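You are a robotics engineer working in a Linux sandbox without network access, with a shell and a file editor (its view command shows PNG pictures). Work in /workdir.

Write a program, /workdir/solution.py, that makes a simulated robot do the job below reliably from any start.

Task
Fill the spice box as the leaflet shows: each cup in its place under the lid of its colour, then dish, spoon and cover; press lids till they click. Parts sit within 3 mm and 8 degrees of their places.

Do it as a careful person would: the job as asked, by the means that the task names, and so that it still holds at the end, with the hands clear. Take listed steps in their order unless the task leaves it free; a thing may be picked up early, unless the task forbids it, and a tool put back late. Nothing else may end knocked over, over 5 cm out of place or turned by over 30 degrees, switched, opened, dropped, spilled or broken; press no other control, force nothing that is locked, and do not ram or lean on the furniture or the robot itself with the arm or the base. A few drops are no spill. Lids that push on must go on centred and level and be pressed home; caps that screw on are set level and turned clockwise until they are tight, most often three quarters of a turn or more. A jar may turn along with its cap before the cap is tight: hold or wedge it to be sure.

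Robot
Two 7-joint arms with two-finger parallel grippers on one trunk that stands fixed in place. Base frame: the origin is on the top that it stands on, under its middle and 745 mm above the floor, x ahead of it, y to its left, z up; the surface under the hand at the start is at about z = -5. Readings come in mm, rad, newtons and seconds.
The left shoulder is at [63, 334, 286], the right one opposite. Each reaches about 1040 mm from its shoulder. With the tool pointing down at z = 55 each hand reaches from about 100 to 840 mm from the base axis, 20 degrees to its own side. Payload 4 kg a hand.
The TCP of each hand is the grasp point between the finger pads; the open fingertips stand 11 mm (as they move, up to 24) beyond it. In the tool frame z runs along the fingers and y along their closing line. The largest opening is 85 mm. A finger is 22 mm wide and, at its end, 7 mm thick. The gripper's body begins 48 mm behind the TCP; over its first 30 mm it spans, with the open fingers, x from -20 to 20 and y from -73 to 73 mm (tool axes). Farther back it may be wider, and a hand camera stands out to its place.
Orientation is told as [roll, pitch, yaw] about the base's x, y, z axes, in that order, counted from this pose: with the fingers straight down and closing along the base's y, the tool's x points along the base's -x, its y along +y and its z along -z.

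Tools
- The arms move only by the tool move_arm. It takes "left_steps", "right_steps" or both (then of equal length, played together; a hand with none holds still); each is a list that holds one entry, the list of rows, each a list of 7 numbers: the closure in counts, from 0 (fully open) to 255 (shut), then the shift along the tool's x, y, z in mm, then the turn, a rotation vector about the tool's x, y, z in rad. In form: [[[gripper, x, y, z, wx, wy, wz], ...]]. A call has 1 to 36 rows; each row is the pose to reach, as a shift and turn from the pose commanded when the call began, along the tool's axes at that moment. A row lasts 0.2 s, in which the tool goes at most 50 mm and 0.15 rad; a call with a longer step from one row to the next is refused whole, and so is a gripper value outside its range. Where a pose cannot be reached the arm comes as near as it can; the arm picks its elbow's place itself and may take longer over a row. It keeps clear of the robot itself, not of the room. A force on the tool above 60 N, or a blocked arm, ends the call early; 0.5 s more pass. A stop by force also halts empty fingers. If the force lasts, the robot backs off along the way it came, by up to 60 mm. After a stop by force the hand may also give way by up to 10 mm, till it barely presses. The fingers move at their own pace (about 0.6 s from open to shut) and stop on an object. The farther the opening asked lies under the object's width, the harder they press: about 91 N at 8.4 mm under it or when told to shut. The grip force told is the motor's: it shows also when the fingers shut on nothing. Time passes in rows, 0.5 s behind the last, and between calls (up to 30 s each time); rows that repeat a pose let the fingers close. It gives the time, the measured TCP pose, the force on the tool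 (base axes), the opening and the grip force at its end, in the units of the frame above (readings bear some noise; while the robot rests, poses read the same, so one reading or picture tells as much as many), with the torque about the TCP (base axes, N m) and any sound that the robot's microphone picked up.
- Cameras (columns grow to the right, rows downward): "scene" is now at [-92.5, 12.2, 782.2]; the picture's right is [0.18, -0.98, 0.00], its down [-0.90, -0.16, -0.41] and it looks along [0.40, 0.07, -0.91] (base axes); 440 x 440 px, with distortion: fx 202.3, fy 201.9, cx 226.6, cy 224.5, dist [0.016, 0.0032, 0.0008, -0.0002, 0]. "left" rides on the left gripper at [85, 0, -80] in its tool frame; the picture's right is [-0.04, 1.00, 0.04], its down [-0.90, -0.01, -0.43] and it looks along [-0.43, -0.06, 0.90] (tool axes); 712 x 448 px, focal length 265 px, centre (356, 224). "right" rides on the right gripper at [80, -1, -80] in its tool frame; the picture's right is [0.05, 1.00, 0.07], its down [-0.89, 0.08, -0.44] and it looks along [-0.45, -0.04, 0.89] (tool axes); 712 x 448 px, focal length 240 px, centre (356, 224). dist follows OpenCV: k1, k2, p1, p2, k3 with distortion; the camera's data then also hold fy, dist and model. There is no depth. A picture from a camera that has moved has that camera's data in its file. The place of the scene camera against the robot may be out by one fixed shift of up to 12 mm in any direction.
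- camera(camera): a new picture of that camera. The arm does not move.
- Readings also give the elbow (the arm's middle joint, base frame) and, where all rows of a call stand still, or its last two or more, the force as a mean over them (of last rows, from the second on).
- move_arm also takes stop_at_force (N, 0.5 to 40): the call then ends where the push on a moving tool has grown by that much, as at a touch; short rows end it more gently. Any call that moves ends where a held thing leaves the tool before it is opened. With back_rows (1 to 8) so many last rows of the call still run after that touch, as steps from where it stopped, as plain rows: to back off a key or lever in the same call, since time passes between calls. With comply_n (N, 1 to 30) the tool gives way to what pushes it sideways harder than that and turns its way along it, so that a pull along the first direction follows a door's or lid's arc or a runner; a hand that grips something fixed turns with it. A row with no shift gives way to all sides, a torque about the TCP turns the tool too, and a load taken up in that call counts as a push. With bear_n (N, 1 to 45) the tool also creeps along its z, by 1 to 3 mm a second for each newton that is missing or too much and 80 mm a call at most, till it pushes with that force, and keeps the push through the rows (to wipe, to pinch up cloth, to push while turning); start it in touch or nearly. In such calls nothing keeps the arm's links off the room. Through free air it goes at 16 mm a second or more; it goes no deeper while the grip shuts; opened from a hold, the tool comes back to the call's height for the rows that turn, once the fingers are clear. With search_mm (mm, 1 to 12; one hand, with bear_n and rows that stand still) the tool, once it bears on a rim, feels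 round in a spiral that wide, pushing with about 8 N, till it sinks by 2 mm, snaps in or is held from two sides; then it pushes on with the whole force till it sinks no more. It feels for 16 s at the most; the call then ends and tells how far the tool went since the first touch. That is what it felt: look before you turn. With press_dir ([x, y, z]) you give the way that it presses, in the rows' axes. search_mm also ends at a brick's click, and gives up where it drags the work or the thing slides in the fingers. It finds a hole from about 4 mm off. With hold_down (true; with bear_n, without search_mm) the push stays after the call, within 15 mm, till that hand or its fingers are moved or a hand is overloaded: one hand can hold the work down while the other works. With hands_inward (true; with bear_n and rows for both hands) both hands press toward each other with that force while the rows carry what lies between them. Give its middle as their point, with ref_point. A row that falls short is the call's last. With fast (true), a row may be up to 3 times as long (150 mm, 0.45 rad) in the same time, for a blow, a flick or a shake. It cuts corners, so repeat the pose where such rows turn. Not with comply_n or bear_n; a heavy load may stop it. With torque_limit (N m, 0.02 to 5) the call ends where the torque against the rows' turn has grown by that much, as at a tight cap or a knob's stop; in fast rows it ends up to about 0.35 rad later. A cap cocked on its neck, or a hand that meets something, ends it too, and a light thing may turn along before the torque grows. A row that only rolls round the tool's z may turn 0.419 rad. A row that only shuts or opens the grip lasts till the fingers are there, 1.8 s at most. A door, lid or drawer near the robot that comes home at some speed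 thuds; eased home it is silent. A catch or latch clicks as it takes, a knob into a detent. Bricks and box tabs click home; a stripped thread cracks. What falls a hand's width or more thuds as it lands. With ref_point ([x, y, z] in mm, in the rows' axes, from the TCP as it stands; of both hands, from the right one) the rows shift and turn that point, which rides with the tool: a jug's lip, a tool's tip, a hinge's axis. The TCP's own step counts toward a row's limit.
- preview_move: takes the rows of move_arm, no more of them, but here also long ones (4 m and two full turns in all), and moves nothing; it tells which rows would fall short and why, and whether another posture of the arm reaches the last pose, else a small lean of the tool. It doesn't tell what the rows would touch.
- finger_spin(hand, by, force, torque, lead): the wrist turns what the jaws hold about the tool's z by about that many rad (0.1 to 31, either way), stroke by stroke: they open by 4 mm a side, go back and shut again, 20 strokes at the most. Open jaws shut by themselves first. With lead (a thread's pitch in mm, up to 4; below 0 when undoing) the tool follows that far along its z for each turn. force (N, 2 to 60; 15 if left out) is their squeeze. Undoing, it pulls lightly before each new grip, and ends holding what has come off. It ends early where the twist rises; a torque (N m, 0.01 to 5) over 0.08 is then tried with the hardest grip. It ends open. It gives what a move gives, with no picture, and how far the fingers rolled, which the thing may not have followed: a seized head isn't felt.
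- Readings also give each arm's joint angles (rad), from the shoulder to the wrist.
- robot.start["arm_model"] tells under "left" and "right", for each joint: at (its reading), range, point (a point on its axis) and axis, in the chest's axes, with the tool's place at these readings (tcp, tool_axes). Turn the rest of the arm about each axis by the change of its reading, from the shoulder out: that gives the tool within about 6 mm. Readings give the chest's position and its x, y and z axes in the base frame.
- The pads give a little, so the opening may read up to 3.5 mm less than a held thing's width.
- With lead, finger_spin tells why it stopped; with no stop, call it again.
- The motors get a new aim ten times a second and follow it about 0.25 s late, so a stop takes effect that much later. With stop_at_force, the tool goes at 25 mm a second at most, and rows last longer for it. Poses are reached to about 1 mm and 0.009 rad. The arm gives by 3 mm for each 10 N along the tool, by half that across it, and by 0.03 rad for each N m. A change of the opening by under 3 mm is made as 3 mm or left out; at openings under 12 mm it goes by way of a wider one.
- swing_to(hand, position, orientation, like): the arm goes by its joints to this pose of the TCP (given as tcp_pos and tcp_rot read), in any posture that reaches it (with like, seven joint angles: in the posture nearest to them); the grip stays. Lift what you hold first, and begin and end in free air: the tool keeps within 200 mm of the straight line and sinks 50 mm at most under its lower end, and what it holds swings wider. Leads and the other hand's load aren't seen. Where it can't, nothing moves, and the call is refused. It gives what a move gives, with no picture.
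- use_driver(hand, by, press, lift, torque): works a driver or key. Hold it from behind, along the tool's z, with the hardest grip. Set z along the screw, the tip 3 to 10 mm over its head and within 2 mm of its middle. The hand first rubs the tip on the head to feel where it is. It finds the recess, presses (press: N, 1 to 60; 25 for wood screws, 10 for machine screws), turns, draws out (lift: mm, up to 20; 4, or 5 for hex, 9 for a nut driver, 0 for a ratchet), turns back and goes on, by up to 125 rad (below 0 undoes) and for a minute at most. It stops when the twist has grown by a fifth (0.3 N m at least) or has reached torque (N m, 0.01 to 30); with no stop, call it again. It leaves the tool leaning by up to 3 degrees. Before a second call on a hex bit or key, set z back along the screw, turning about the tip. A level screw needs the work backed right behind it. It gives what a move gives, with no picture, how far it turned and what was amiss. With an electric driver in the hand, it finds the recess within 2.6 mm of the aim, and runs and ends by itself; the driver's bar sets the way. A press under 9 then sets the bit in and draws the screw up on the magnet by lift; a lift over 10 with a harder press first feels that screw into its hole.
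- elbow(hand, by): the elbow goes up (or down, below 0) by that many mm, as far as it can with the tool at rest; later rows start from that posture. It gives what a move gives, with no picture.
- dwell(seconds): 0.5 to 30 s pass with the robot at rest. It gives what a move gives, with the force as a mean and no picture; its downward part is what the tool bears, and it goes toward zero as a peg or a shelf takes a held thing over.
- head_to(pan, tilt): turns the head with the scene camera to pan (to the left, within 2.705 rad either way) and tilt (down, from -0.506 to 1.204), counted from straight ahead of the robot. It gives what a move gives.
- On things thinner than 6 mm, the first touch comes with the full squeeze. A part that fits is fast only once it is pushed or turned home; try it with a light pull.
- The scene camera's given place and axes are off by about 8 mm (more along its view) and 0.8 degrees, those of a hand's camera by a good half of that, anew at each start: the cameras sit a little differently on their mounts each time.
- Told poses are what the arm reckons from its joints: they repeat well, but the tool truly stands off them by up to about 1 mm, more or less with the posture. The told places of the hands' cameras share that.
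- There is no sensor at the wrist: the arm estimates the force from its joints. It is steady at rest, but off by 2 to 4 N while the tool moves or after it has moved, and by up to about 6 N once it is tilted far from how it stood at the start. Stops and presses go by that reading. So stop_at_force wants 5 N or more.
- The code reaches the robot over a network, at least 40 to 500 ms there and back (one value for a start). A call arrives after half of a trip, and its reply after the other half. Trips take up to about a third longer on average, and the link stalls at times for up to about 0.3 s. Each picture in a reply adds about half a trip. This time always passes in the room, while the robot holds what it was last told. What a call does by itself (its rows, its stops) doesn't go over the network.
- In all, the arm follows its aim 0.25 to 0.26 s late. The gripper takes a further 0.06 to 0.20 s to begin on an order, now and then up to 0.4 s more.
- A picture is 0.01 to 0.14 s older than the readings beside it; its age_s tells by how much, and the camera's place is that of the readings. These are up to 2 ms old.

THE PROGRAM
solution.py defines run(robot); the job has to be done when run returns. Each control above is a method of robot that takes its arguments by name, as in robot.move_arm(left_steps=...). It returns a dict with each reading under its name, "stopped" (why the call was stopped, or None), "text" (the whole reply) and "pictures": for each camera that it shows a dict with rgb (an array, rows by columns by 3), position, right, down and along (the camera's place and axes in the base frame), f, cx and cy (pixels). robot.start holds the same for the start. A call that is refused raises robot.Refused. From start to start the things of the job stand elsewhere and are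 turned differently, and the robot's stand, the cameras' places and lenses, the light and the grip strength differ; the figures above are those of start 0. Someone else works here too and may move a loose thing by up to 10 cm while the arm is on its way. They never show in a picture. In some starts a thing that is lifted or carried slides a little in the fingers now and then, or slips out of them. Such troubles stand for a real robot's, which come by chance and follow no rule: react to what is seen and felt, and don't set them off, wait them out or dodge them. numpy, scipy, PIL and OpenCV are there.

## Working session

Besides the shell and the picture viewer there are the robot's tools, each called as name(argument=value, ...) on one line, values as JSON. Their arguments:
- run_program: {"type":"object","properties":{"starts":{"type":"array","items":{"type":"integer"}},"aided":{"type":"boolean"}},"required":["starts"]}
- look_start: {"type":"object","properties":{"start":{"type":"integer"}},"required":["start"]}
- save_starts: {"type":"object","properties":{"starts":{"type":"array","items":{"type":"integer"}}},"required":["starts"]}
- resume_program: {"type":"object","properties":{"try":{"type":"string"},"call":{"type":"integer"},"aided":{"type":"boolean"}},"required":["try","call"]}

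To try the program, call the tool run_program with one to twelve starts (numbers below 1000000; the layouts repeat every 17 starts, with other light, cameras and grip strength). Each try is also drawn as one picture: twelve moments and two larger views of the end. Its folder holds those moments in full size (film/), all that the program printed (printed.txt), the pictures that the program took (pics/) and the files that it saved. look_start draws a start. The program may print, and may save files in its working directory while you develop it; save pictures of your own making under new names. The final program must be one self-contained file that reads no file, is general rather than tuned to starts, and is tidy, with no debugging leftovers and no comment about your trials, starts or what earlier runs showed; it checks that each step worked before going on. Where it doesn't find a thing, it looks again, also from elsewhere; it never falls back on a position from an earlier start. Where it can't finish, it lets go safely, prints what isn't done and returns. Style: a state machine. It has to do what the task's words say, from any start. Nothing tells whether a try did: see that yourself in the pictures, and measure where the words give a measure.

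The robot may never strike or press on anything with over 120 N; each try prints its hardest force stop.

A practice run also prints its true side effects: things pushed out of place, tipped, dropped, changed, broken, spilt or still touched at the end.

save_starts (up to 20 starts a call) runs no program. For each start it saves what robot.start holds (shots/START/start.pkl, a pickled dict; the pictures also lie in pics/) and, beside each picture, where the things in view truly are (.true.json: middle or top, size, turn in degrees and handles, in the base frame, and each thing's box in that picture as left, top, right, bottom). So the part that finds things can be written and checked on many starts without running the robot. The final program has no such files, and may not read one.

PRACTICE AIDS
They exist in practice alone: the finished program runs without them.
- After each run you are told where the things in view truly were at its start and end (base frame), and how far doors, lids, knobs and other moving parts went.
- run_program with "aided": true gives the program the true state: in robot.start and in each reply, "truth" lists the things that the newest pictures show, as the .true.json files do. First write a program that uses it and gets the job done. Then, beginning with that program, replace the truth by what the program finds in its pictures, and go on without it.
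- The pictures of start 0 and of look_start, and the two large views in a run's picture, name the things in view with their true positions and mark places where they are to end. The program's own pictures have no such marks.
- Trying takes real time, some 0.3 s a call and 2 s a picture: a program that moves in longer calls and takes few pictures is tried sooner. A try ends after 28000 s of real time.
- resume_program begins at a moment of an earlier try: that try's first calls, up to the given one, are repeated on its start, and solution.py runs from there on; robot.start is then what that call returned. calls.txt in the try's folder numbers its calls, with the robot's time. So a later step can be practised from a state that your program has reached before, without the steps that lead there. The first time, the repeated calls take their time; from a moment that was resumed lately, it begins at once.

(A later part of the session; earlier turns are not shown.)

```bash
cd /workdir && cat dev_log.py exp3.py util.py t19.py t19.sh tl.py; cat build.sh
```

```text
import pickle as _pk, time as _time, traceback as _tb
class _Logged:
    def __init__(s, robot):
        s._r = robot; s.start = robot.start; s.Refused = robot.Refused; s.log = [('start', {}, s._slim(robot.start))]; s.truth = {}; s._t(robot.start)
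    def _slim(s, r):
        r = dict(r)
        if r.get('pictures'): r['pictures'] = {c: {**p, 'rgb': cv2.imencode('.png', p['rgb'])[1]} for c, p in r['pictures'].items()}
        return r
    def _t(s, r):
        for t in r.get('truth') or []: s.truth[t['name']] = t
    def __getattr__(s, n):
        f = getattr(s._r, n)
        def g(**kw):
            try: r = f(**kw)
            except s.Refused as e:
                s.log.append((n, kw, {'refused': str(e)})); print('REFUSED', n, str(e)[:200]); raise
            s.log.append((n, kw, s._slim(r))); s._t(r); return r
        return g
_run = run
def run(robot):
    global ROBOT
    ROBOT = r = _Logged(robot)
    try: _run(r)
    except Exception: print(_tb.format_exc()[-1500:])
    finally: _pk.dump(r.log, open('log.pkl', 'wb')); _pk.dump(_SN, open('snap.pkl', 'wb'))
np.set_printoptions(suppress=True, precision=1, linewidth=200)
def _true(part):
    for n, t in ROBOT.truth.items():
        w = n.split()
        if (w[0] + ' ' + w[-1] if w[-1] in ('cup', 'lid') else w[-1]) == part.name: return t
def _err(part):
    t = _true(part)
    return t and ((part.place([29.5, 0, 1.2]) if type(part) is Spoon else part.place([0, 0, (part.TOP - part.FOOT) / 2])) - t['centre'], round(np.degrees(tilt_of(part.frame))), t['tilt'])
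def _fmt(e): return '' if not e else f'err{e[0]} tilt {e[1]}/{e[2]}'
def _wrap(name):
    f = getattr(Job, name)
    def g(self):
        n0 = len(ROBOT.log) - 1
        _snap(self, name, n0)
        try: return f(self)
        finally:
            try:
                t = self.transfer; x = ''
                if name == 'choose' and t: x = f'{t.part.name} {t.arm.side} risk {t.grip.risk:.1f} w {t.grip.width:.1f} drop {t.drop} cost {t.cost:.1f} {"" if t.fitting else "RELAY"}'
                if name in ('approach', 'inspect'): x = _fmt(_err(t.part)) + f' sup {support(t.part, t.part.views[:1]):.2f}'
                if name == 'inspect': x += f' off {t.part.centre - self.bench.place_of(t.part)[:3, 3]}'
                if name == 'grasp': x = f'width {t.arm.read("width")} f {t.arm.read("finger_force")}'
                if name == 'sight' and self.hold: x = f'hold {self.hold.values * [1, 1, 57]} q {_Q[0]:.2f} held {_fmt(_err(t.part.at(t.arm.pose @ self.hold.frame)))} tin {_fmt(_err(self.bench.tin))}'
                if name in ('measure_cups', 'nudge'): x = ' '.join(p.colour[:3] + str(self.bench.cup_error(p)[:2]) for p in self.bench.cup_tops())
                if name in ('set_down', 'press'): x = f'dz {t.arm.pose[:3, 3] - self.seat[:3, 3]} F {t.arm.read("ft_force")} {self.rig.sounds}'
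                if name in ('survey', 'search'): x = f's {self.bench.tin.scale:.3f} n {len(self.bench.parts)}'
                if name not in ('carry', 'release', 'line_up'): print(f'#{n0} {self.rig.readings["time_s"]:.0f}s {name} {x}')
            except Exception as e: print('dbg', name, repr(e))
    g.__name__ = name; setattr(Job, name, g)
for _n in 'survey search search_box sight measure_cups nudge choose approach grasp carry line_up set_down press release inspect recover'.split(): _wrap(_n)
import builtins as _b
_OUT = []
def print(*a):
    s = ' '.join(map(str, a)); _OUT.append(s); open('out.txt', 'w').write('\n'.join(_OUT) + '\n')
    if not s.startswith(('#', 'Setback')): _b.print(s[-600:] if 'Trace' in s or 'File' in s else s[:50])
_Q = [0]; _fh = fit_hold
def fit_hold(h, v):
    _Q[0] = _fh(h, v); return _Q[0]
_SN = []
def _snap(j, name, n):
    b, A, t = j.bench, j.rig.arms, j.transfer
    if b and b.leaflet: _SN.append(copy.deepcopy(dict(n=n, name=name, board=b.board.values, leaflet=b.leaflet.values, size=b.size.values, whites=[b.whites[a.mount] for a in A], bearings=b.bearings,
        parts={k: (type(p).__name__, p.colour, p.frame) for k, p in b.parts.items()}, last=b.last_seen, fitted=b.fitted, arms=[(a.mount.values, a.home, a.aim, a.opening, a.load) for a in A], failed=j.planner.failed,
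        transfer=t and (type(t.part).__name__, t.part.colour, t.part.frame, A.index(t.arm), t.grip.__dict__, *t[3:]), hold=j.hold and j.hold.values)))


def _topple(job, name, tilts, final):
    b, P = job.bench, job.planner; part = b.parts[name]; s = part.scale
    grips = turning_grips(25 * s, -17 * s if isinstance(part, Cup) else -3)
    if isinstance(part, Lid) and not part.is_toppled:
        grips = [Grip(UP * 2.5 + 4 * pointing_down(0, l)[:, 2] * [1, 1, 0], pointing_down(0, l), 50 * s, 12, False) for l in (0.9, 1.0, 1.08)]
    picks = {(a, g): P.stances(a, part, g, False) for a in P.arms for g in grips}
    for spot in P.free_spots(part)[:60:3]:
        t = cheapest(t for tilt in tilts for sg in (1, -1) for t in P.transfers(part, picks, part.resting(spot, turn([0, sg * tilt, 0])), False, -8 * tilt))
        if t: break
    else: print('#no topple', name, any(picks.values())); return False
    job.transfer = t; job.hover()
    if not part.is_toppled: b.confirm(part, b.note(job.arm.look()))
    else: job.arm.look()
    job.grasp(); job.carry(); job.arm.look(); job.line_up(); job.set_down(); job.release(); job.setbacks = 0
    z = part.frame[:3, 2]; R = turn(unit(np.cross(UP, z)) * (final - tilt_of(part.frame))) @ part.frame[:3, :3]
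    low = part.beads()[np.argmin(part.beads()[:, 2]), :3]
    c = low + (R @ part.frame[:3, :3].T) @ (part.centre - low)
    b.parts[name] = part.at(pose(c, R)); job.arm.look(); print('#toppled', name, len(ROBOT.log), _true(part), c)
    return True
def _sabotage(job):
    done = []
    for kind, plans in (('cup', [[((np.pi / 2,), np.pi / 2)]] * 2 + [[((np.pi / 2,), np.pi / 2), ((2.6, 2.9), np.pi - 1e-3)]] * 2), ('lid', [[((1.7, 1.8, 1.9), 2.54)]] * 2 + [[((1.7, 1.8, 1.9), 2.54), ((3.13,), 3.13)]] * 2)):
        names = [f'{c} {kind}' for c in np.random.RandomState(int(abs(job.bench.tin.centre[1]) / 20)).permutation(COLOURS)]
        for plan in plans:
            while names:
                name = names.pop()
                try:
                    if name in job.bench.parts and _topple(job, name, *plan[0]):
                        done.append(name)
                        for p in plan[1:]: _topple(job, name, *p)
                        break
                except Setback as e:
                    print('Setback', e); job.hold = None; job.arm.load = job.arm.load[:0]; job.let_go(); job.recover()
    return done
def _choose(job):
    done = _sabotage(job)
    for name in done:
        t = _true((Cup if 'cup' in name else Lid)(job.bench.size, colour=name.split()[0]))
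        _snap(job, 'look ' + name, len(ROBOT.log) - 1); print('#look', name, len(ROBOT.log) - 1, t)
        job.look_round(np.array(t['centre'] if t else job.bench.parts[name].centre) + [40, 50, 0], 290)
    _snap(job, 'tour', len(ROBOT.log) - 1); print('#tour', len(ROBOT.log) - 1); job.tour()
    return job.withdraw
Job.choose = _choose
import pickle,json,numpy as np,cv2
def truth(s):
    th={}
    for c in ['scene','left','right']:
        for t in json.load(open(f'/workdir/shots/{s}/pics/000_{c}.true.json'))['things']: th[t['name']]=t
    return th
def start(s): return pickle.load(open(f'/workdir/shots/{s}/start.pkl','rb'))
def mont(ims,cols=2,out='/workdir/tmp/a.png',scale=1.0):
    ims=[cv2.imread(i) if isinstance(i,str) else i for i in ims]
    h=max(i.shape[0] for i in ims); w=max(i.shape[1] for i in ims)
    rows=(len(ims)+cols-1)//cols
    M=np.zeros((rows*h,cols*w,3),np.uint8)
    for k,i in enumerate(ims):
        if i.ndim==2: i=np.dstack([i]*3)
        M[k//cols*h:k//cols*h+i.shape[0],k%cols*w:k%cols*w+i.shape[1]]=i
    if scale!=1: M=cv2.resize(M,None,fx=scale,fy=scale,interpolation=cv2.INTER_CUBIC if scale>1 else cv2.INTER_AREA)
    cv2.imwrite(out,M)
np.set_printoptions(suppress=True,linewidth=200)
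def log(run):
    L=pickle.load(open(f'/workdir/runs/{run}/log.pkl','rb'))
    for n,kw,r in L:
        for p in (r.get('pictures') or {}).values(): p['rgb']=cv2.imdecode(p['rgb'],-1)
    return L
RUNS=['013_start4','013_start6','013_start7','013_start14','013_start20','014_start0','014_start1','014_start5','014_start8','014_start13','014_start33']
def load(run,F):
    import types
    L=log(run); rig=F.Rig(types.SimpleNamespace(start=L[0][2])); T={}; views=[]; pads=[]
    for a in rig.arms:
        v=F.View(L[0][2]['pictures'][a.side],a.mount,a.pose); P=F.Pads(a.read('width')); F.seat_camera(P,v); pads.append((P,v))
    end=False
    for n,kw,r in L:
        if 'left_tcp_pos' in r: rig.readings=r
        for t in r.get('truth') or []: T[t['name']]=t
        end|=n=='head_to'
        for a in rig.arms:
            if a.side in (r.get('pictures') or {}) and not end: views.append(a.look(r['pictures'][a.side]))
    return L,rig,views,pads,T
def short(n):
    w=n.split()
    if w[-1] in('cup','lid'): return w[0]+' '+w[-1]
    return w[-1]
def crop(F,v,shape,size=260,pad=1.25,draw=True):
    c=shape.outline(v); px,sh=v.sees(shape.place(c[:,:3],v)); lo,hi=px.min(0),px.max(0); m=(lo+hi)/2; k=size/(pad*(hi-lo).max())
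    im=cv2.warpAffine(v.rgb[...,::-1],np.array([[k,0,size/2-k*m[0]],[0,k,size/2-k*m[1]]]),(size,size),flags=cv2.INTER_CUBIC)
    if draw:
        for p in px[sh]: cv2.circle(im,tuple(np.round((p-m)*k+size/2).astype(int)),1,(255,0,255),-1)
    return im
def true_centre(F,n,t,s):
    K={'cup':F.Cup,'lid':F.Lid,'tin':F.Tin,'dish':F.Dish,'cover':F.Cover,'spoon':F.Spoon}.get(n.split()[-1])
    return K, (np.array(t['centre'])+[0,0,(K.FOOT-K.TOP)/2*s] if K else None)
def surveyed(run,F):
    L,rig,views,pads,T=load(run,F)
    rig.readings=L[0][2]; board,q=F.find_board(rig.look(L[0][2]['pictures']['scene']))
    job=F.Job.__new__(F.Job); job.rig=rig; job.bench=b=F.Bench(board); job.pilot=F.Pilot(rig,b); job.planner=F.Planner(job.pilot); job.pad_views=pads
    for a in rig.arms: job.pilot.choose_home(a)
    job.views=views[:2]; job.tour=lambda:views[2:-1]; job.pilot.look_at=lambda *a,**k:views[-1]; job.setbacks=0
    job.survey(); job.read_leaflet(); T={**truth(int(run.split('start')[1])),**T}
    return job,b,views,T
def sub(path, old, new):
    s=open(path).read(); assert s.count(old)==1,(path,old,s.count(old)); open(path,'w').write(s.replace(old,new))
def restore(run,n,F,name=None):
    import types
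    L=log(run); S=[s for s in pickle.load(open(f'/workdir/runs/{run}/snap.pkl','rb')) if s['n']<=n and name in (None,s['name'])][-1]
    job=F.Job(types.SimpleNamespace(start=L[0][2])); rig=job.rig
    b=job.bench=F.Bench(F.Board(0,0,0)); b.board.values[:]=S['board']; b.leaflet=F.Leaflet((0,0,0),0); b.leaflet.values[:]=S['leaflet']; b.size.values[:]=S['size']
    b.bearings,b.last_seen,b.fitted=S['bearings'],S['last'],S['fitted']
    mk=lambda K,c,f: getattr(F,K)(b.size,colour=c).at(f)
    b.parts={k:mk(*v) for k,v in S['parts'].items()}
    for a,w,v in zip(rig.arms,S['whites'],S['arms']): a.mount.values[:],a.home,a.aim,a.opening,a.load=v; b.whites[a.mount]=w
    job.pilot=F.Pilot(rig,b); job.planner=F.Planner(job.pilot); job.planner.failed=S['failed']; t=S['transfer']
    if t:
        g=F.Grip.__new__(F.Grip); g.__dict__=t[4]; p=mk(*t[:3]); job.transfer=F.Transfer(b.parts.get(p.name,p),rig.arms[t[3]],g,*t[5:])
        if S['hold'] is not None: job.hold=F.Hold(job.part,g,S['hold'])
    def at(i): rig.readings=[r for _,_,r in L[:i+1] if 'left_tcp_pos' in r][-1]
    def view(i):
        while not L[i][2].get('pictures'): i+=1
        at(i); (c,p),=L[i][2]['pictures'].items(); v=b.note(rig.arms[c=='right'].look(p)); v.truth={short(t['name']):t for t in L[i][2].get('truth') or []}; v.i=i; at(n); return v
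    at(n); return job,b,view,L
def between(path,a,b,new):
    s=open(path).read(); i=s.index(a); j=s.index(b,i) if b else len(s); open(path,'w').write(s[:i]+new+s[j:])
from util import *
import full as F,sys,time
np.set_printoptions(precision=1)
for run in sys.argv[1:]:
    ims=[]
    SN=[s for s in pickle.load(open(f'runs/{run}/snap.pkl','rb')) if s['name'].startswith('look ')][-8:]
    job,b,view,L=restore(run,SN[0]['n'],F,SN[0]['name']); T={}
    for _,_,r in L: T.update({short(t['name']):t for t in r.get('truth') or []})
    V=[view(i) for i in range(SN[0]['n'],len(L)) if L[i][2].get('pictures')]
    guess={S['name'][5:]:b.parts.pop(S['name'][5:],None) for S in SN}
    far={n:(F.Cup if 'cup' in n else F.Lid)(b.size,(0,5000+100*k,0),colour=n.split()[0]) for k,n in enumerate([f'{c} {k}' for c in F.COLOURS for k in ('cup','lid')]) if n not in b.parts}
    b.parts.update(far); [b.note(v) for v in V]
    for name,p in guess.items():
        c=np.array(T[name]['centre']) if run=='020_start9' or p is None else p.middle
        if c[2]<-100: continue
        vs=F.best_views(F.Lid(b.size,c),V,6); vs=[vs[0],next((v for v in vs[1:] if np.linalg.norm(v.eye-vs[0].eye)>90),vs[-1])]
        del b.parts[name]; x,y,_=F.apply(F.inverse(b.board.frame),c); t0=time.time(); sf=b.sifted; R=[]
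        def sif(seen):
            R.extend((round(b.credit(p,q),2),round(np.degrees(F.tilt_of(p.frame))),round(np.degrees(F.bearing(p.frame[:3,2])))) for q,p in seen if F.flat_distance(p.middle,c)<40); return sf(seen)
        b.sifted=sif
        b.take_stock(vs,b.plan_of((x-200,x+260),(y-230,y+230)),True); b.sifted=sf; f=b.parts.get(name)
        U=[]
        for r in sorted(R,reverse=True):
            if all(abs(r[1]-u[1])>25 or (abs((r[2]-u[2]+180)%360-180)>40 and 30<r[1]<150) for u in U): U.append(r)
        print(run,name,round(time.time()-t0),f and (f.middle-c),[(float(a),b_,c_) for a,b_,c_ in U[:3]])
        if f: ims+=[crop(F,vs[0],f,200,1.4)]
        else: b.parts[name]=far[name]
    mont(ims,8,f'tmp/{run}.png')
(python t19.py 020_start7 020_start9 > tmp/o1 2>&1 & python t19.py 020_start10 > tmp/o2 2>&1; wait; cat tmp/o1 tmp/o2 | cut -c10-220); python -c "
from util import *
mont([f'tmp/020_start{s}.png' for s in (7,9,10)],1)"
from util import *
import sys
L=pickle.load(open(f'/workdir/runs/{sys.argv[1]}/log.pkl','rb')); last={}
a,b=(int(sys.argv[2]),int(sys.argv[3])) if len(sys.argv)>2 else (0,0)
for i,(n,kw,r) in enumerate(L):
    out=''
    if r.get('pictures'):
      for t in r.get('truth') or []:
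        k=short(t['name']); c=np.array(t['centre'])
        if k in last and np.abs(c-last[k]).max()>0: out+=f' {k}{(c-last[k]).astype(int)}'
        last[k]=c
    if a<=i<b and 'left_tcp_pos' in r and n=='move_arm':
        s='left' if 'left_steps' in kw else 'right'; rows=kw[s+'_steps'][0]
        print(i,r['time_s'],s[0],len(rows),np.round(rows[-1][:4],1),r[s+'_tcp_pos'],r[s+'_ft_force'],r[s+'_width'],r.get('heard') or '',r['stopped'] or '')
    if out and (not b or a<=i<b): print(i,out)
#!/bin/sh
cd /workdir; cat src/[a-y]_*.py > full.py
```

```bash
cd /workdir && ls runs/018_start0 runs/018_start0/film | head -40; cat src/f_body.py | head -120
```

```text
runs/018_start0:
calls.txt
film
film.png
log.pkl
out.txt
pics
printed.txt
snap.pkl
solution.py

runs/018_start0/film:
00_0s.png
01_40s.png
02_100s.png
03_142s.png
04_206s.png
05_295s.png
06_458s.png
07_634s.png
08_832s.png
09_978s.png
10_1153s.png
11_1285s.png


# ---------------------------------------------------------------- solids, to keep clear of things

class Rod:
    def __init__(self, a, b, radius):
        self.a, self.b, self.radius = np.asarray(a, float), np.asarray(b, float), radius

    def distance(self, points):
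        axis = self.b - self.a
        share = np.clip((points - self.a) @ axis / (axis @ axis), 0, 1)
        return np.linalg.norm(points - self.a - share[..., None] * axis, axis=-1) - self.radius

    def beads(self):
        count = int(np.linalg.norm(self.b - self.a) / self.radius * 1.5) + 2
        return beads(np.linspace(self.a, self.b, count), self.radius)


class Drum:
    """A cylinder round a frame's z between two heights; with an inner radius, a tube."""

    def __init__(self, frame, radius, low, high, inner=None):
        self.frame, self.to_local, self.radius, self.low, self.high = frame, inverse(frame), radius, low, high
        self.inner = -radius if inner is None else inner

    def distance(self, points):
        local = apply(self.to_local, points)
        r, z = np.hypot(local[..., 0], local[..., 1]), local[..., 2]
        return np.maximum(np.maximum(r - self.radius, self.inner - r), np.maximum(z - self.high, self.low - z))

    def hides(self, points, eye):
        """Which lines of sight pass through it on their way up to the eye."""
        points, eye = apply(self.to_local, points), apply(self.to_local, eye)
        rise = np.maximum(eye[2] - points[:, 2:], 1)
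        first, last = ((points + np.clip((z - points[:, 2:]) / rise, 0, 1) * (eye - points))[:, :2]
                       for z in (self.low, self.high))
        way = last - first
        share = np.clip(-np.sum(first * way, axis=1) / (np.sum(way * way, axis=1) + 1e-9), 0, 1)
        return ((points[:, 2] < self.high - 2) & (np.hypot(*(first + share[:, None] * way).T) < self.radius + 1.5)
                & ((np.hypot(*last.T) > self.inner - 1.5) | (np.hypot(*first.T) > self.radius)))

    def beads(self):
        rims = [circle(self.radius, z, int(self.radius / 2) + 8)[:, :3] for z in (self.low, self.high)]
        return beads(apply(self.frame, np.concatenate(rims)), 1)


class Box:
    def __init__(self, frame, low, high):
        self.to_local, self.low, self.high = inverse(frame), np.array(low), np.array(high)

    def distance(self, points):
        local = apply(self.to_local, points)
        return np.maximum(local - self.high, self.low - local).max(axis=-1)


def beads(points, radius):
    """Balls as rows of x, y, z and radius."""
    return np.column_stack([points, np.full(len(points), float(radius))])


def carried(matrix, balls):
    return np.column_stack([apply(matrix, balls[:, :3]), balls[:, 3]])


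def hidden(points, eye, drums):
    behind = np.zeros(len(points), bool)
    for drum in drums if len(points) else ():
        if drum.distance(points).min() < 2 * (drum.high - drum.low):
            behind |= drum.hides(points, eye)
    return behind


def clearance(balls, solids):
    return min((float((solid.distance(balls[:, :3]) - balls[:, 3]).min()) for solid in solids), default=1e3)


TRUNK = [Rod((0, 0, -20), (0, 0, 15), 55), Rod((0, 0, 0), (0, 0, 110), 32), Rod((-55, 0, 108), (50, 0, 108), 34),
         Rod((0, 0, 130), (-85, 0, 450), 28), Rod((-85, 0, 450), (-105, 0, 720), 30)]


def tip_reach(opening):
    """How far the fingertips stand beyond the TCP."""
    return float(np.sqrt(57.5 ** 2 - (opening / 2 - 5.7) ** 2) - 33.6)


def skin(faces, spacing):
    """Points on the sides of the solid that lies between two like end faces."""
    points = []
    for face in np.linspace(*faces, int(np.linalg.norm(faces[1][0] - faces[0][0]) / spacing) + 2):
        for a, b in zip(face, np.roll(face, 1, axis=0)):
            points.append(np.linspace(a, b, int(np.linalg.norm(b - a) / spacing) + 1, endpoint=False))
    return np.concatenate(points)


def prism(outline_yz, half_x, spacing=14):
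    return skin(np.array([[(x, y, z) for y, z in outline_yz] for x in (-half_x, half_x)], float), spacing)


def block(xs, half_y, zs):
    outline = [(-half_y, zs[0]), (half_y, zs[0]), (half_y, zs[1]), (-half_y, zs[1])]
    return prism(outline, (xs[1] - xs[0]) / 2, 25) + [np.mean(xs), 0, 0]


def hand_pieces(opening, lens):
    """The hand in the tool's frame as convex pieces, each with the margin that it is to keep."""
    y, z = opening / 2, tip_reach(opening)
    finger = [
        (prism([(y, z), (y + PAD_THICK, z), (y + PAD_THICK, z - 38), (y, z - 38)], 11, 6), 0.5),
        (prism([(y + 4, z - 6), (y + 12, z - 6), (y + 12, z - 38), (y + 4, z - 38)], 7.5, 9), 0.5),
        (prism([(y + 1, z - 37), (y + 13, z - 37), (y + 26, z - 42), (y + 32, z - 52), (y + 1, z - 52)], 13.5), 1),
        (prism([(y + 19, z - 52), (y + 30, z - 47), (62 + y / 8, -66 - y / 2), (58 + y / 8, -74 - y / 2), (30, -88)],
               14, 20), 3),
        (prism([(y + 1, z - 56), (y + 13, z - 56), (20, -80), (7, -80)], 19, 25), 3),
    ]
    body = [prism([(-14, -50), (14, -50), (40, -80), (40, -98), (-40, -98), (-40, -80)], 18, 25),
            skin(np.array([circle(38, z, 12)[:, :3] for z in (-92, -200)]), 25), block((-22, 16), 18, (-34, 2)) + lens,
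            block((38, 86), 48, (-175, -130)), block((-54, -30), 22, (-118, -80))]
    return finger + [(points * [1, -1, 1], margin) for points, margin in finger] + [(points, 8) for points in body]
```

```bash
cd /workdir && cat src/c_vision.py
```

```text
# ---------------------------------------------------------------- pictures and outline fitting

class Estimate:
    """Numbers to be fitted, with what is expected of them and how far they may stray from that."""

    def __init__(self, values, spread):
        self.values = np.array(values, float)
        self.expected = self.values.copy()
        self.spread = np.array(spread, float)


class View:
    """A picture, freed of lens distortion, with its camera."""

    def __init__(self, picture, mount, tool=None):
        self.focal = np.array([picture["f"], picture.get("fy") or picture["f"]], float)
        self.centre = np.array([picture["cx"], picture["cy"]], float) - 0.5
        self.rgb = np.ascontiguousarray(picture["rgb"][..., :3])
        valid = np.full(self.rgb.shape[:2], 255, np.uint8)
        if picture.get("dist") is not None:
            lens = np.array([[self.focal[0], 0, self.centre[0]], [0, self.focal[1], self.centre[1]], [0, 0, 1]])
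            self.rgb, valid = (cv2.undistort(x, lens, np.asarray(picture["dist"], float)) for x in (self.rgb, valid))
        self.smooth = cv2.GaussianBlur(self.rgb.astype(np.float32), (0, 0), 0.6)
        axes = np.column_stack([picture["right"], picture["down"], picture["along"]])
        self.told = pose(picture["position"], turn(turn_of(axes)))
        self.mount = mount
        self.tool = tool
        self.screens = {}
        self.sight = np.float32(1e4) * (cv2.erode(valid, np.ones((7, 7)), borderValue=0) == 255)

    @property
    def pose(self):
        """The camera's pose, corrected by how it sits on its mount."""
        return self.told @ pose(self.mount.values[:3], turn(self.mount.values[3:]))

    @property
    def eye(self):
        return apply(self.told, self.mount.values[:3])

    def grain(self):
        return cv2.GaussianBlur(grain(self.smooth), (0, 0), 1.3)

    def project(self, points):
        local = apply(inverse(self.pose), points)
        depth = local[..., 2:]
        return np.where(depth > 5, local[..., :2] / np.maximum(depth, 5) * self.focal + self.centre, -1e4)

    def sees(self, points, owner=None):
        """The pixels of these points, and which of them are in sight. Those of a part may be hidden by other parts."""
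        pixels = self.project(points)
        sight = sample(self.sight, pixels, cv2.INTER_NEAREST, cv2.BORDER_CONSTANT)
        shown = sight > np.linalg.norm(points - self.eye, axis=-1)
        if isinstance(owner, Part):
            shown &= ~hidden(points, self.eye, [drum for name, drum in self.screens.items() if name != owner.name])
        return pixels, shown

    def colours(self, points, owner=None):
        """The colours of those points that are in sight."""
        pixels, shown = self.sees(points, owner)
        return sample(self.smooth, pixels)[shown]

    def hide_solid(self, points):
        """Ends the sight where the convex body spanned by these points stands before the lens."""
        pixels = self.project(points)
        pixels = pixels[np.abs(pixels).max(axis=1) < 5e3]
        if len(pixels) >= 3:
            hull = cv2.convexHull(np.round(pixels).astype(np.int32))
            cv2.fillConvexPoly(self.sight, hull, 0)
            cv2.polylines(self.sight, [hull], True, 0, 7)

    def hide_rods(self, rods):
        """Ends the sight at these rods."""
        rows, columns = self.sight.shape
        grid = np.dstack(np.meshgrid(np.arange(1.5, columns, 4), np.arange(1.5, rows, 4)))
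        rays = unit(np.dstack([(grid - self.centre) / self.focal, np.ones(grid.shape[:2])])) @ self.pose[:3, :3].T
        sight = np.full(rays.shape[:2], 1e4, np.float32)
        for rod in rods:
            for centre in rod.beads()[:, :3] - self.eye:
                along = rays @ centre
                hit = (along > 0) & (centre @ centre - along ** 2 < rod.radius ** 2)
                sight[hit] = np.minimum(sight[hit], along[hit])
        np.minimum(self.sight, cv2.resize(sight, (columns, rows), interpolation=cv2.INTER_NEAREST), out=self.sight)


def sample(image, pixels, mode=cv2.INTER_LINEAR, border=cv2.BORDER_REPLICATE):
    shape = pixels.shape[:-1] + image.shape[2:]
    if pixels.size == 0:
        return np.zeros(shape, image.dtype)
    grid = np.clip(pixels, -2e4, 2e4).astype(np.float32).reshape(-1, pixels.shape[-2], 2)
    return cv2.remap(image, grid, None, mode, borderMode=border).reshape(shape)


def grain(image):
    """The direction of a picture's edges as the cosine and sine of twice their normal's angle; weak edges fade."""
    tone = np.log(image + 25)
    gx, gy = cv2.Sobel(tone, cv2.CV_32F, 1, 0) / 8, cv2.Sobel(tone, cv2.CV_32F, 0, 1) / 8
    xx, yy, xy = (np.sum(product, axis=2) for product in (gx * gx, gy * gy, gx * gy))
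    return np.dstack([xx - yy, 2 * xy]) / (xx + yy + 0.05 ** 2)[..., None]


def level_grid(frame, xs, ys, z=0.0):
    """Points of a plane of a frame, as rows (ys) by columns (xs)."""
    gx, gy = np.meshgrid(xs, ys)
    return apply(frame, np.dstack([gx, gy, np.full(gx.shape, float(z))]))


class Edges:
    """For each point of a shape's outline that a view shows, the likeliest edge within reach (mm)."""

    def __init__(self, shape, view, reach):
        curve = shape.outline(view)
        placed = shape.place(curve[:, :3], view)
        pixels, shown = view.sees(placed, shape)
        self.reach = reach = max(1.5, reach * view.focal[0] / np.linalg.norm(placed.mean(axis=0) - view.eye))
        self.share = shown.mean()
        curve, pixels = curve[shown], pixels[shown]
        self.points = curve[:, :3]
        along = unit(view.project(shape.place(self.points + 0.2 * curve[:, 3:6], view)) - pixels)
        self.normals = along[:, ::-1] * [1, -1]
        steps = np.arange(-np.ceil(2 * reach) - 11, np.ceil(2 * reach) + 12) / 2
        lines = pixels[:, None] + steps[:, None] * self.normals[:, None]
        before, mid, after = (sample(view.smooth, lines + k * along[:, None], cv2.INTER_CUBIC) for k in (-1, 0, 1))
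        profile = (before + mid + after) / 3
        level = profile.mean(axis=(1, 2))[:, None] + 25
        change = profile[:, 2:] - profile[:, :-2]
        slope = np.linalg.norm(change, axis=2) / level
        crosswise = np.linalg.norm(after - before, axis=2)[:, 2:-2] / 2 / level
        low, top, high = slope[:, :-2], slope[:, 1:-1], slope[:, 2:]
        offsets = steps[2:-2] + 0.25 * (high - low) / np.maximum(2 * top - low - high, 1e-6)
        texture = 0.025 + 2 * np.percentile(slope, 35, axis=1, keepdims=True) if len(slope) else 0
        strength = (top > low) * (top >= high) * (top ** 2 / (top ** 2 + 4 * crosswise ** 2 + texture ** 2)) ** 2
        strength *= change.sum(axis=2)[:, 1:-1] * curve[:, 6:] >= 0
        best = np.argmax(strength * np.exp(-np.minimum((offsets / reach) ** 2, 50) * 1.5), axis=1)
        rows = np.arange(len(best))
        self.strength = strength[rows, best]
        self.offsets = np.where(self.strength > 0, offsets[rows, best], 0)
        self.pixels = pixels

    @property
    def support(self):
        """How much of the outline in sight lies on a clear edge, from 0 to 1."""
        return float(np.sum(self.strength * np.exp(-(self.offsets / self.reach) ** 2)) / max(len(self.points), 1))


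def fit(pairs, reaches=(4, 3, 2, 1.4, 1, 1), shared=()):
    """Adjusts shapes, and any estimates that they share, till their outlines lie on edges; pairs are (shape, view)."""
    blocks = list(dict.fromkeys([shape for shape, _ in pairs] + list(shared)))
    free = {block: np.flatnonzero(block.spread > 0) for block in blocks}
    ends = np.cumsum([len(free[block]) for block in blocks])
    columns = {block: np.arange(end - len(free[block]), end) for block, end in zip(blocks, ends)}
    for reach in reaches if pairs else ():
        normal = np.eye(ends[-1])
        pull = np.concatenate([(b.expected - b.values)[free[b]] / b.spread[free[b]] for b in blocks])
        for shape, view in pairs:
            edges = Edges(shape, view, reach)
            if len(edges.points) < 6:
                continue
            used = [shape, *shared]
            slopes = []
            for block in used:
                for i in free[block]:
                    block.values[i] += 1e-3 * block.spread[i]
                    moved = view.project(shape.place(edges.points, view)) - edges.pixels
                    block.values[i] -= 1e-3 * block.spread[i]
                    slopes.append((moved * edges.normals).sum(axis=1) * 1e3)
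            slopes = np.array(slopes)
            weights = edges.strength / (1 + (2.5 * edges.offsets / edges.reach) ** 2)
            at = np.concatenate([columns[block] for block in used])
            normal[np.ix_(at, at)] += (slopes * weights) @ slopes.T
            pull[at] += (slopes * weights) @ edges.offsets
        step = np.linalg.solve(normal, pull)
        for block in blocks:
            block.values[free[block]] += step[columns[block]] * block.spread[free[block]]


def support(shape, views, least_share=0.3):
    """How well the views that show the shape bear it out, from 0 to 1."""
    found = [e for e in (Edges(shape, view, 1) for view in views) if e.share >= least_share]
    return sum(e.support * e.share for e in found) / sum(e.share for e in found) if found else 0.0
```

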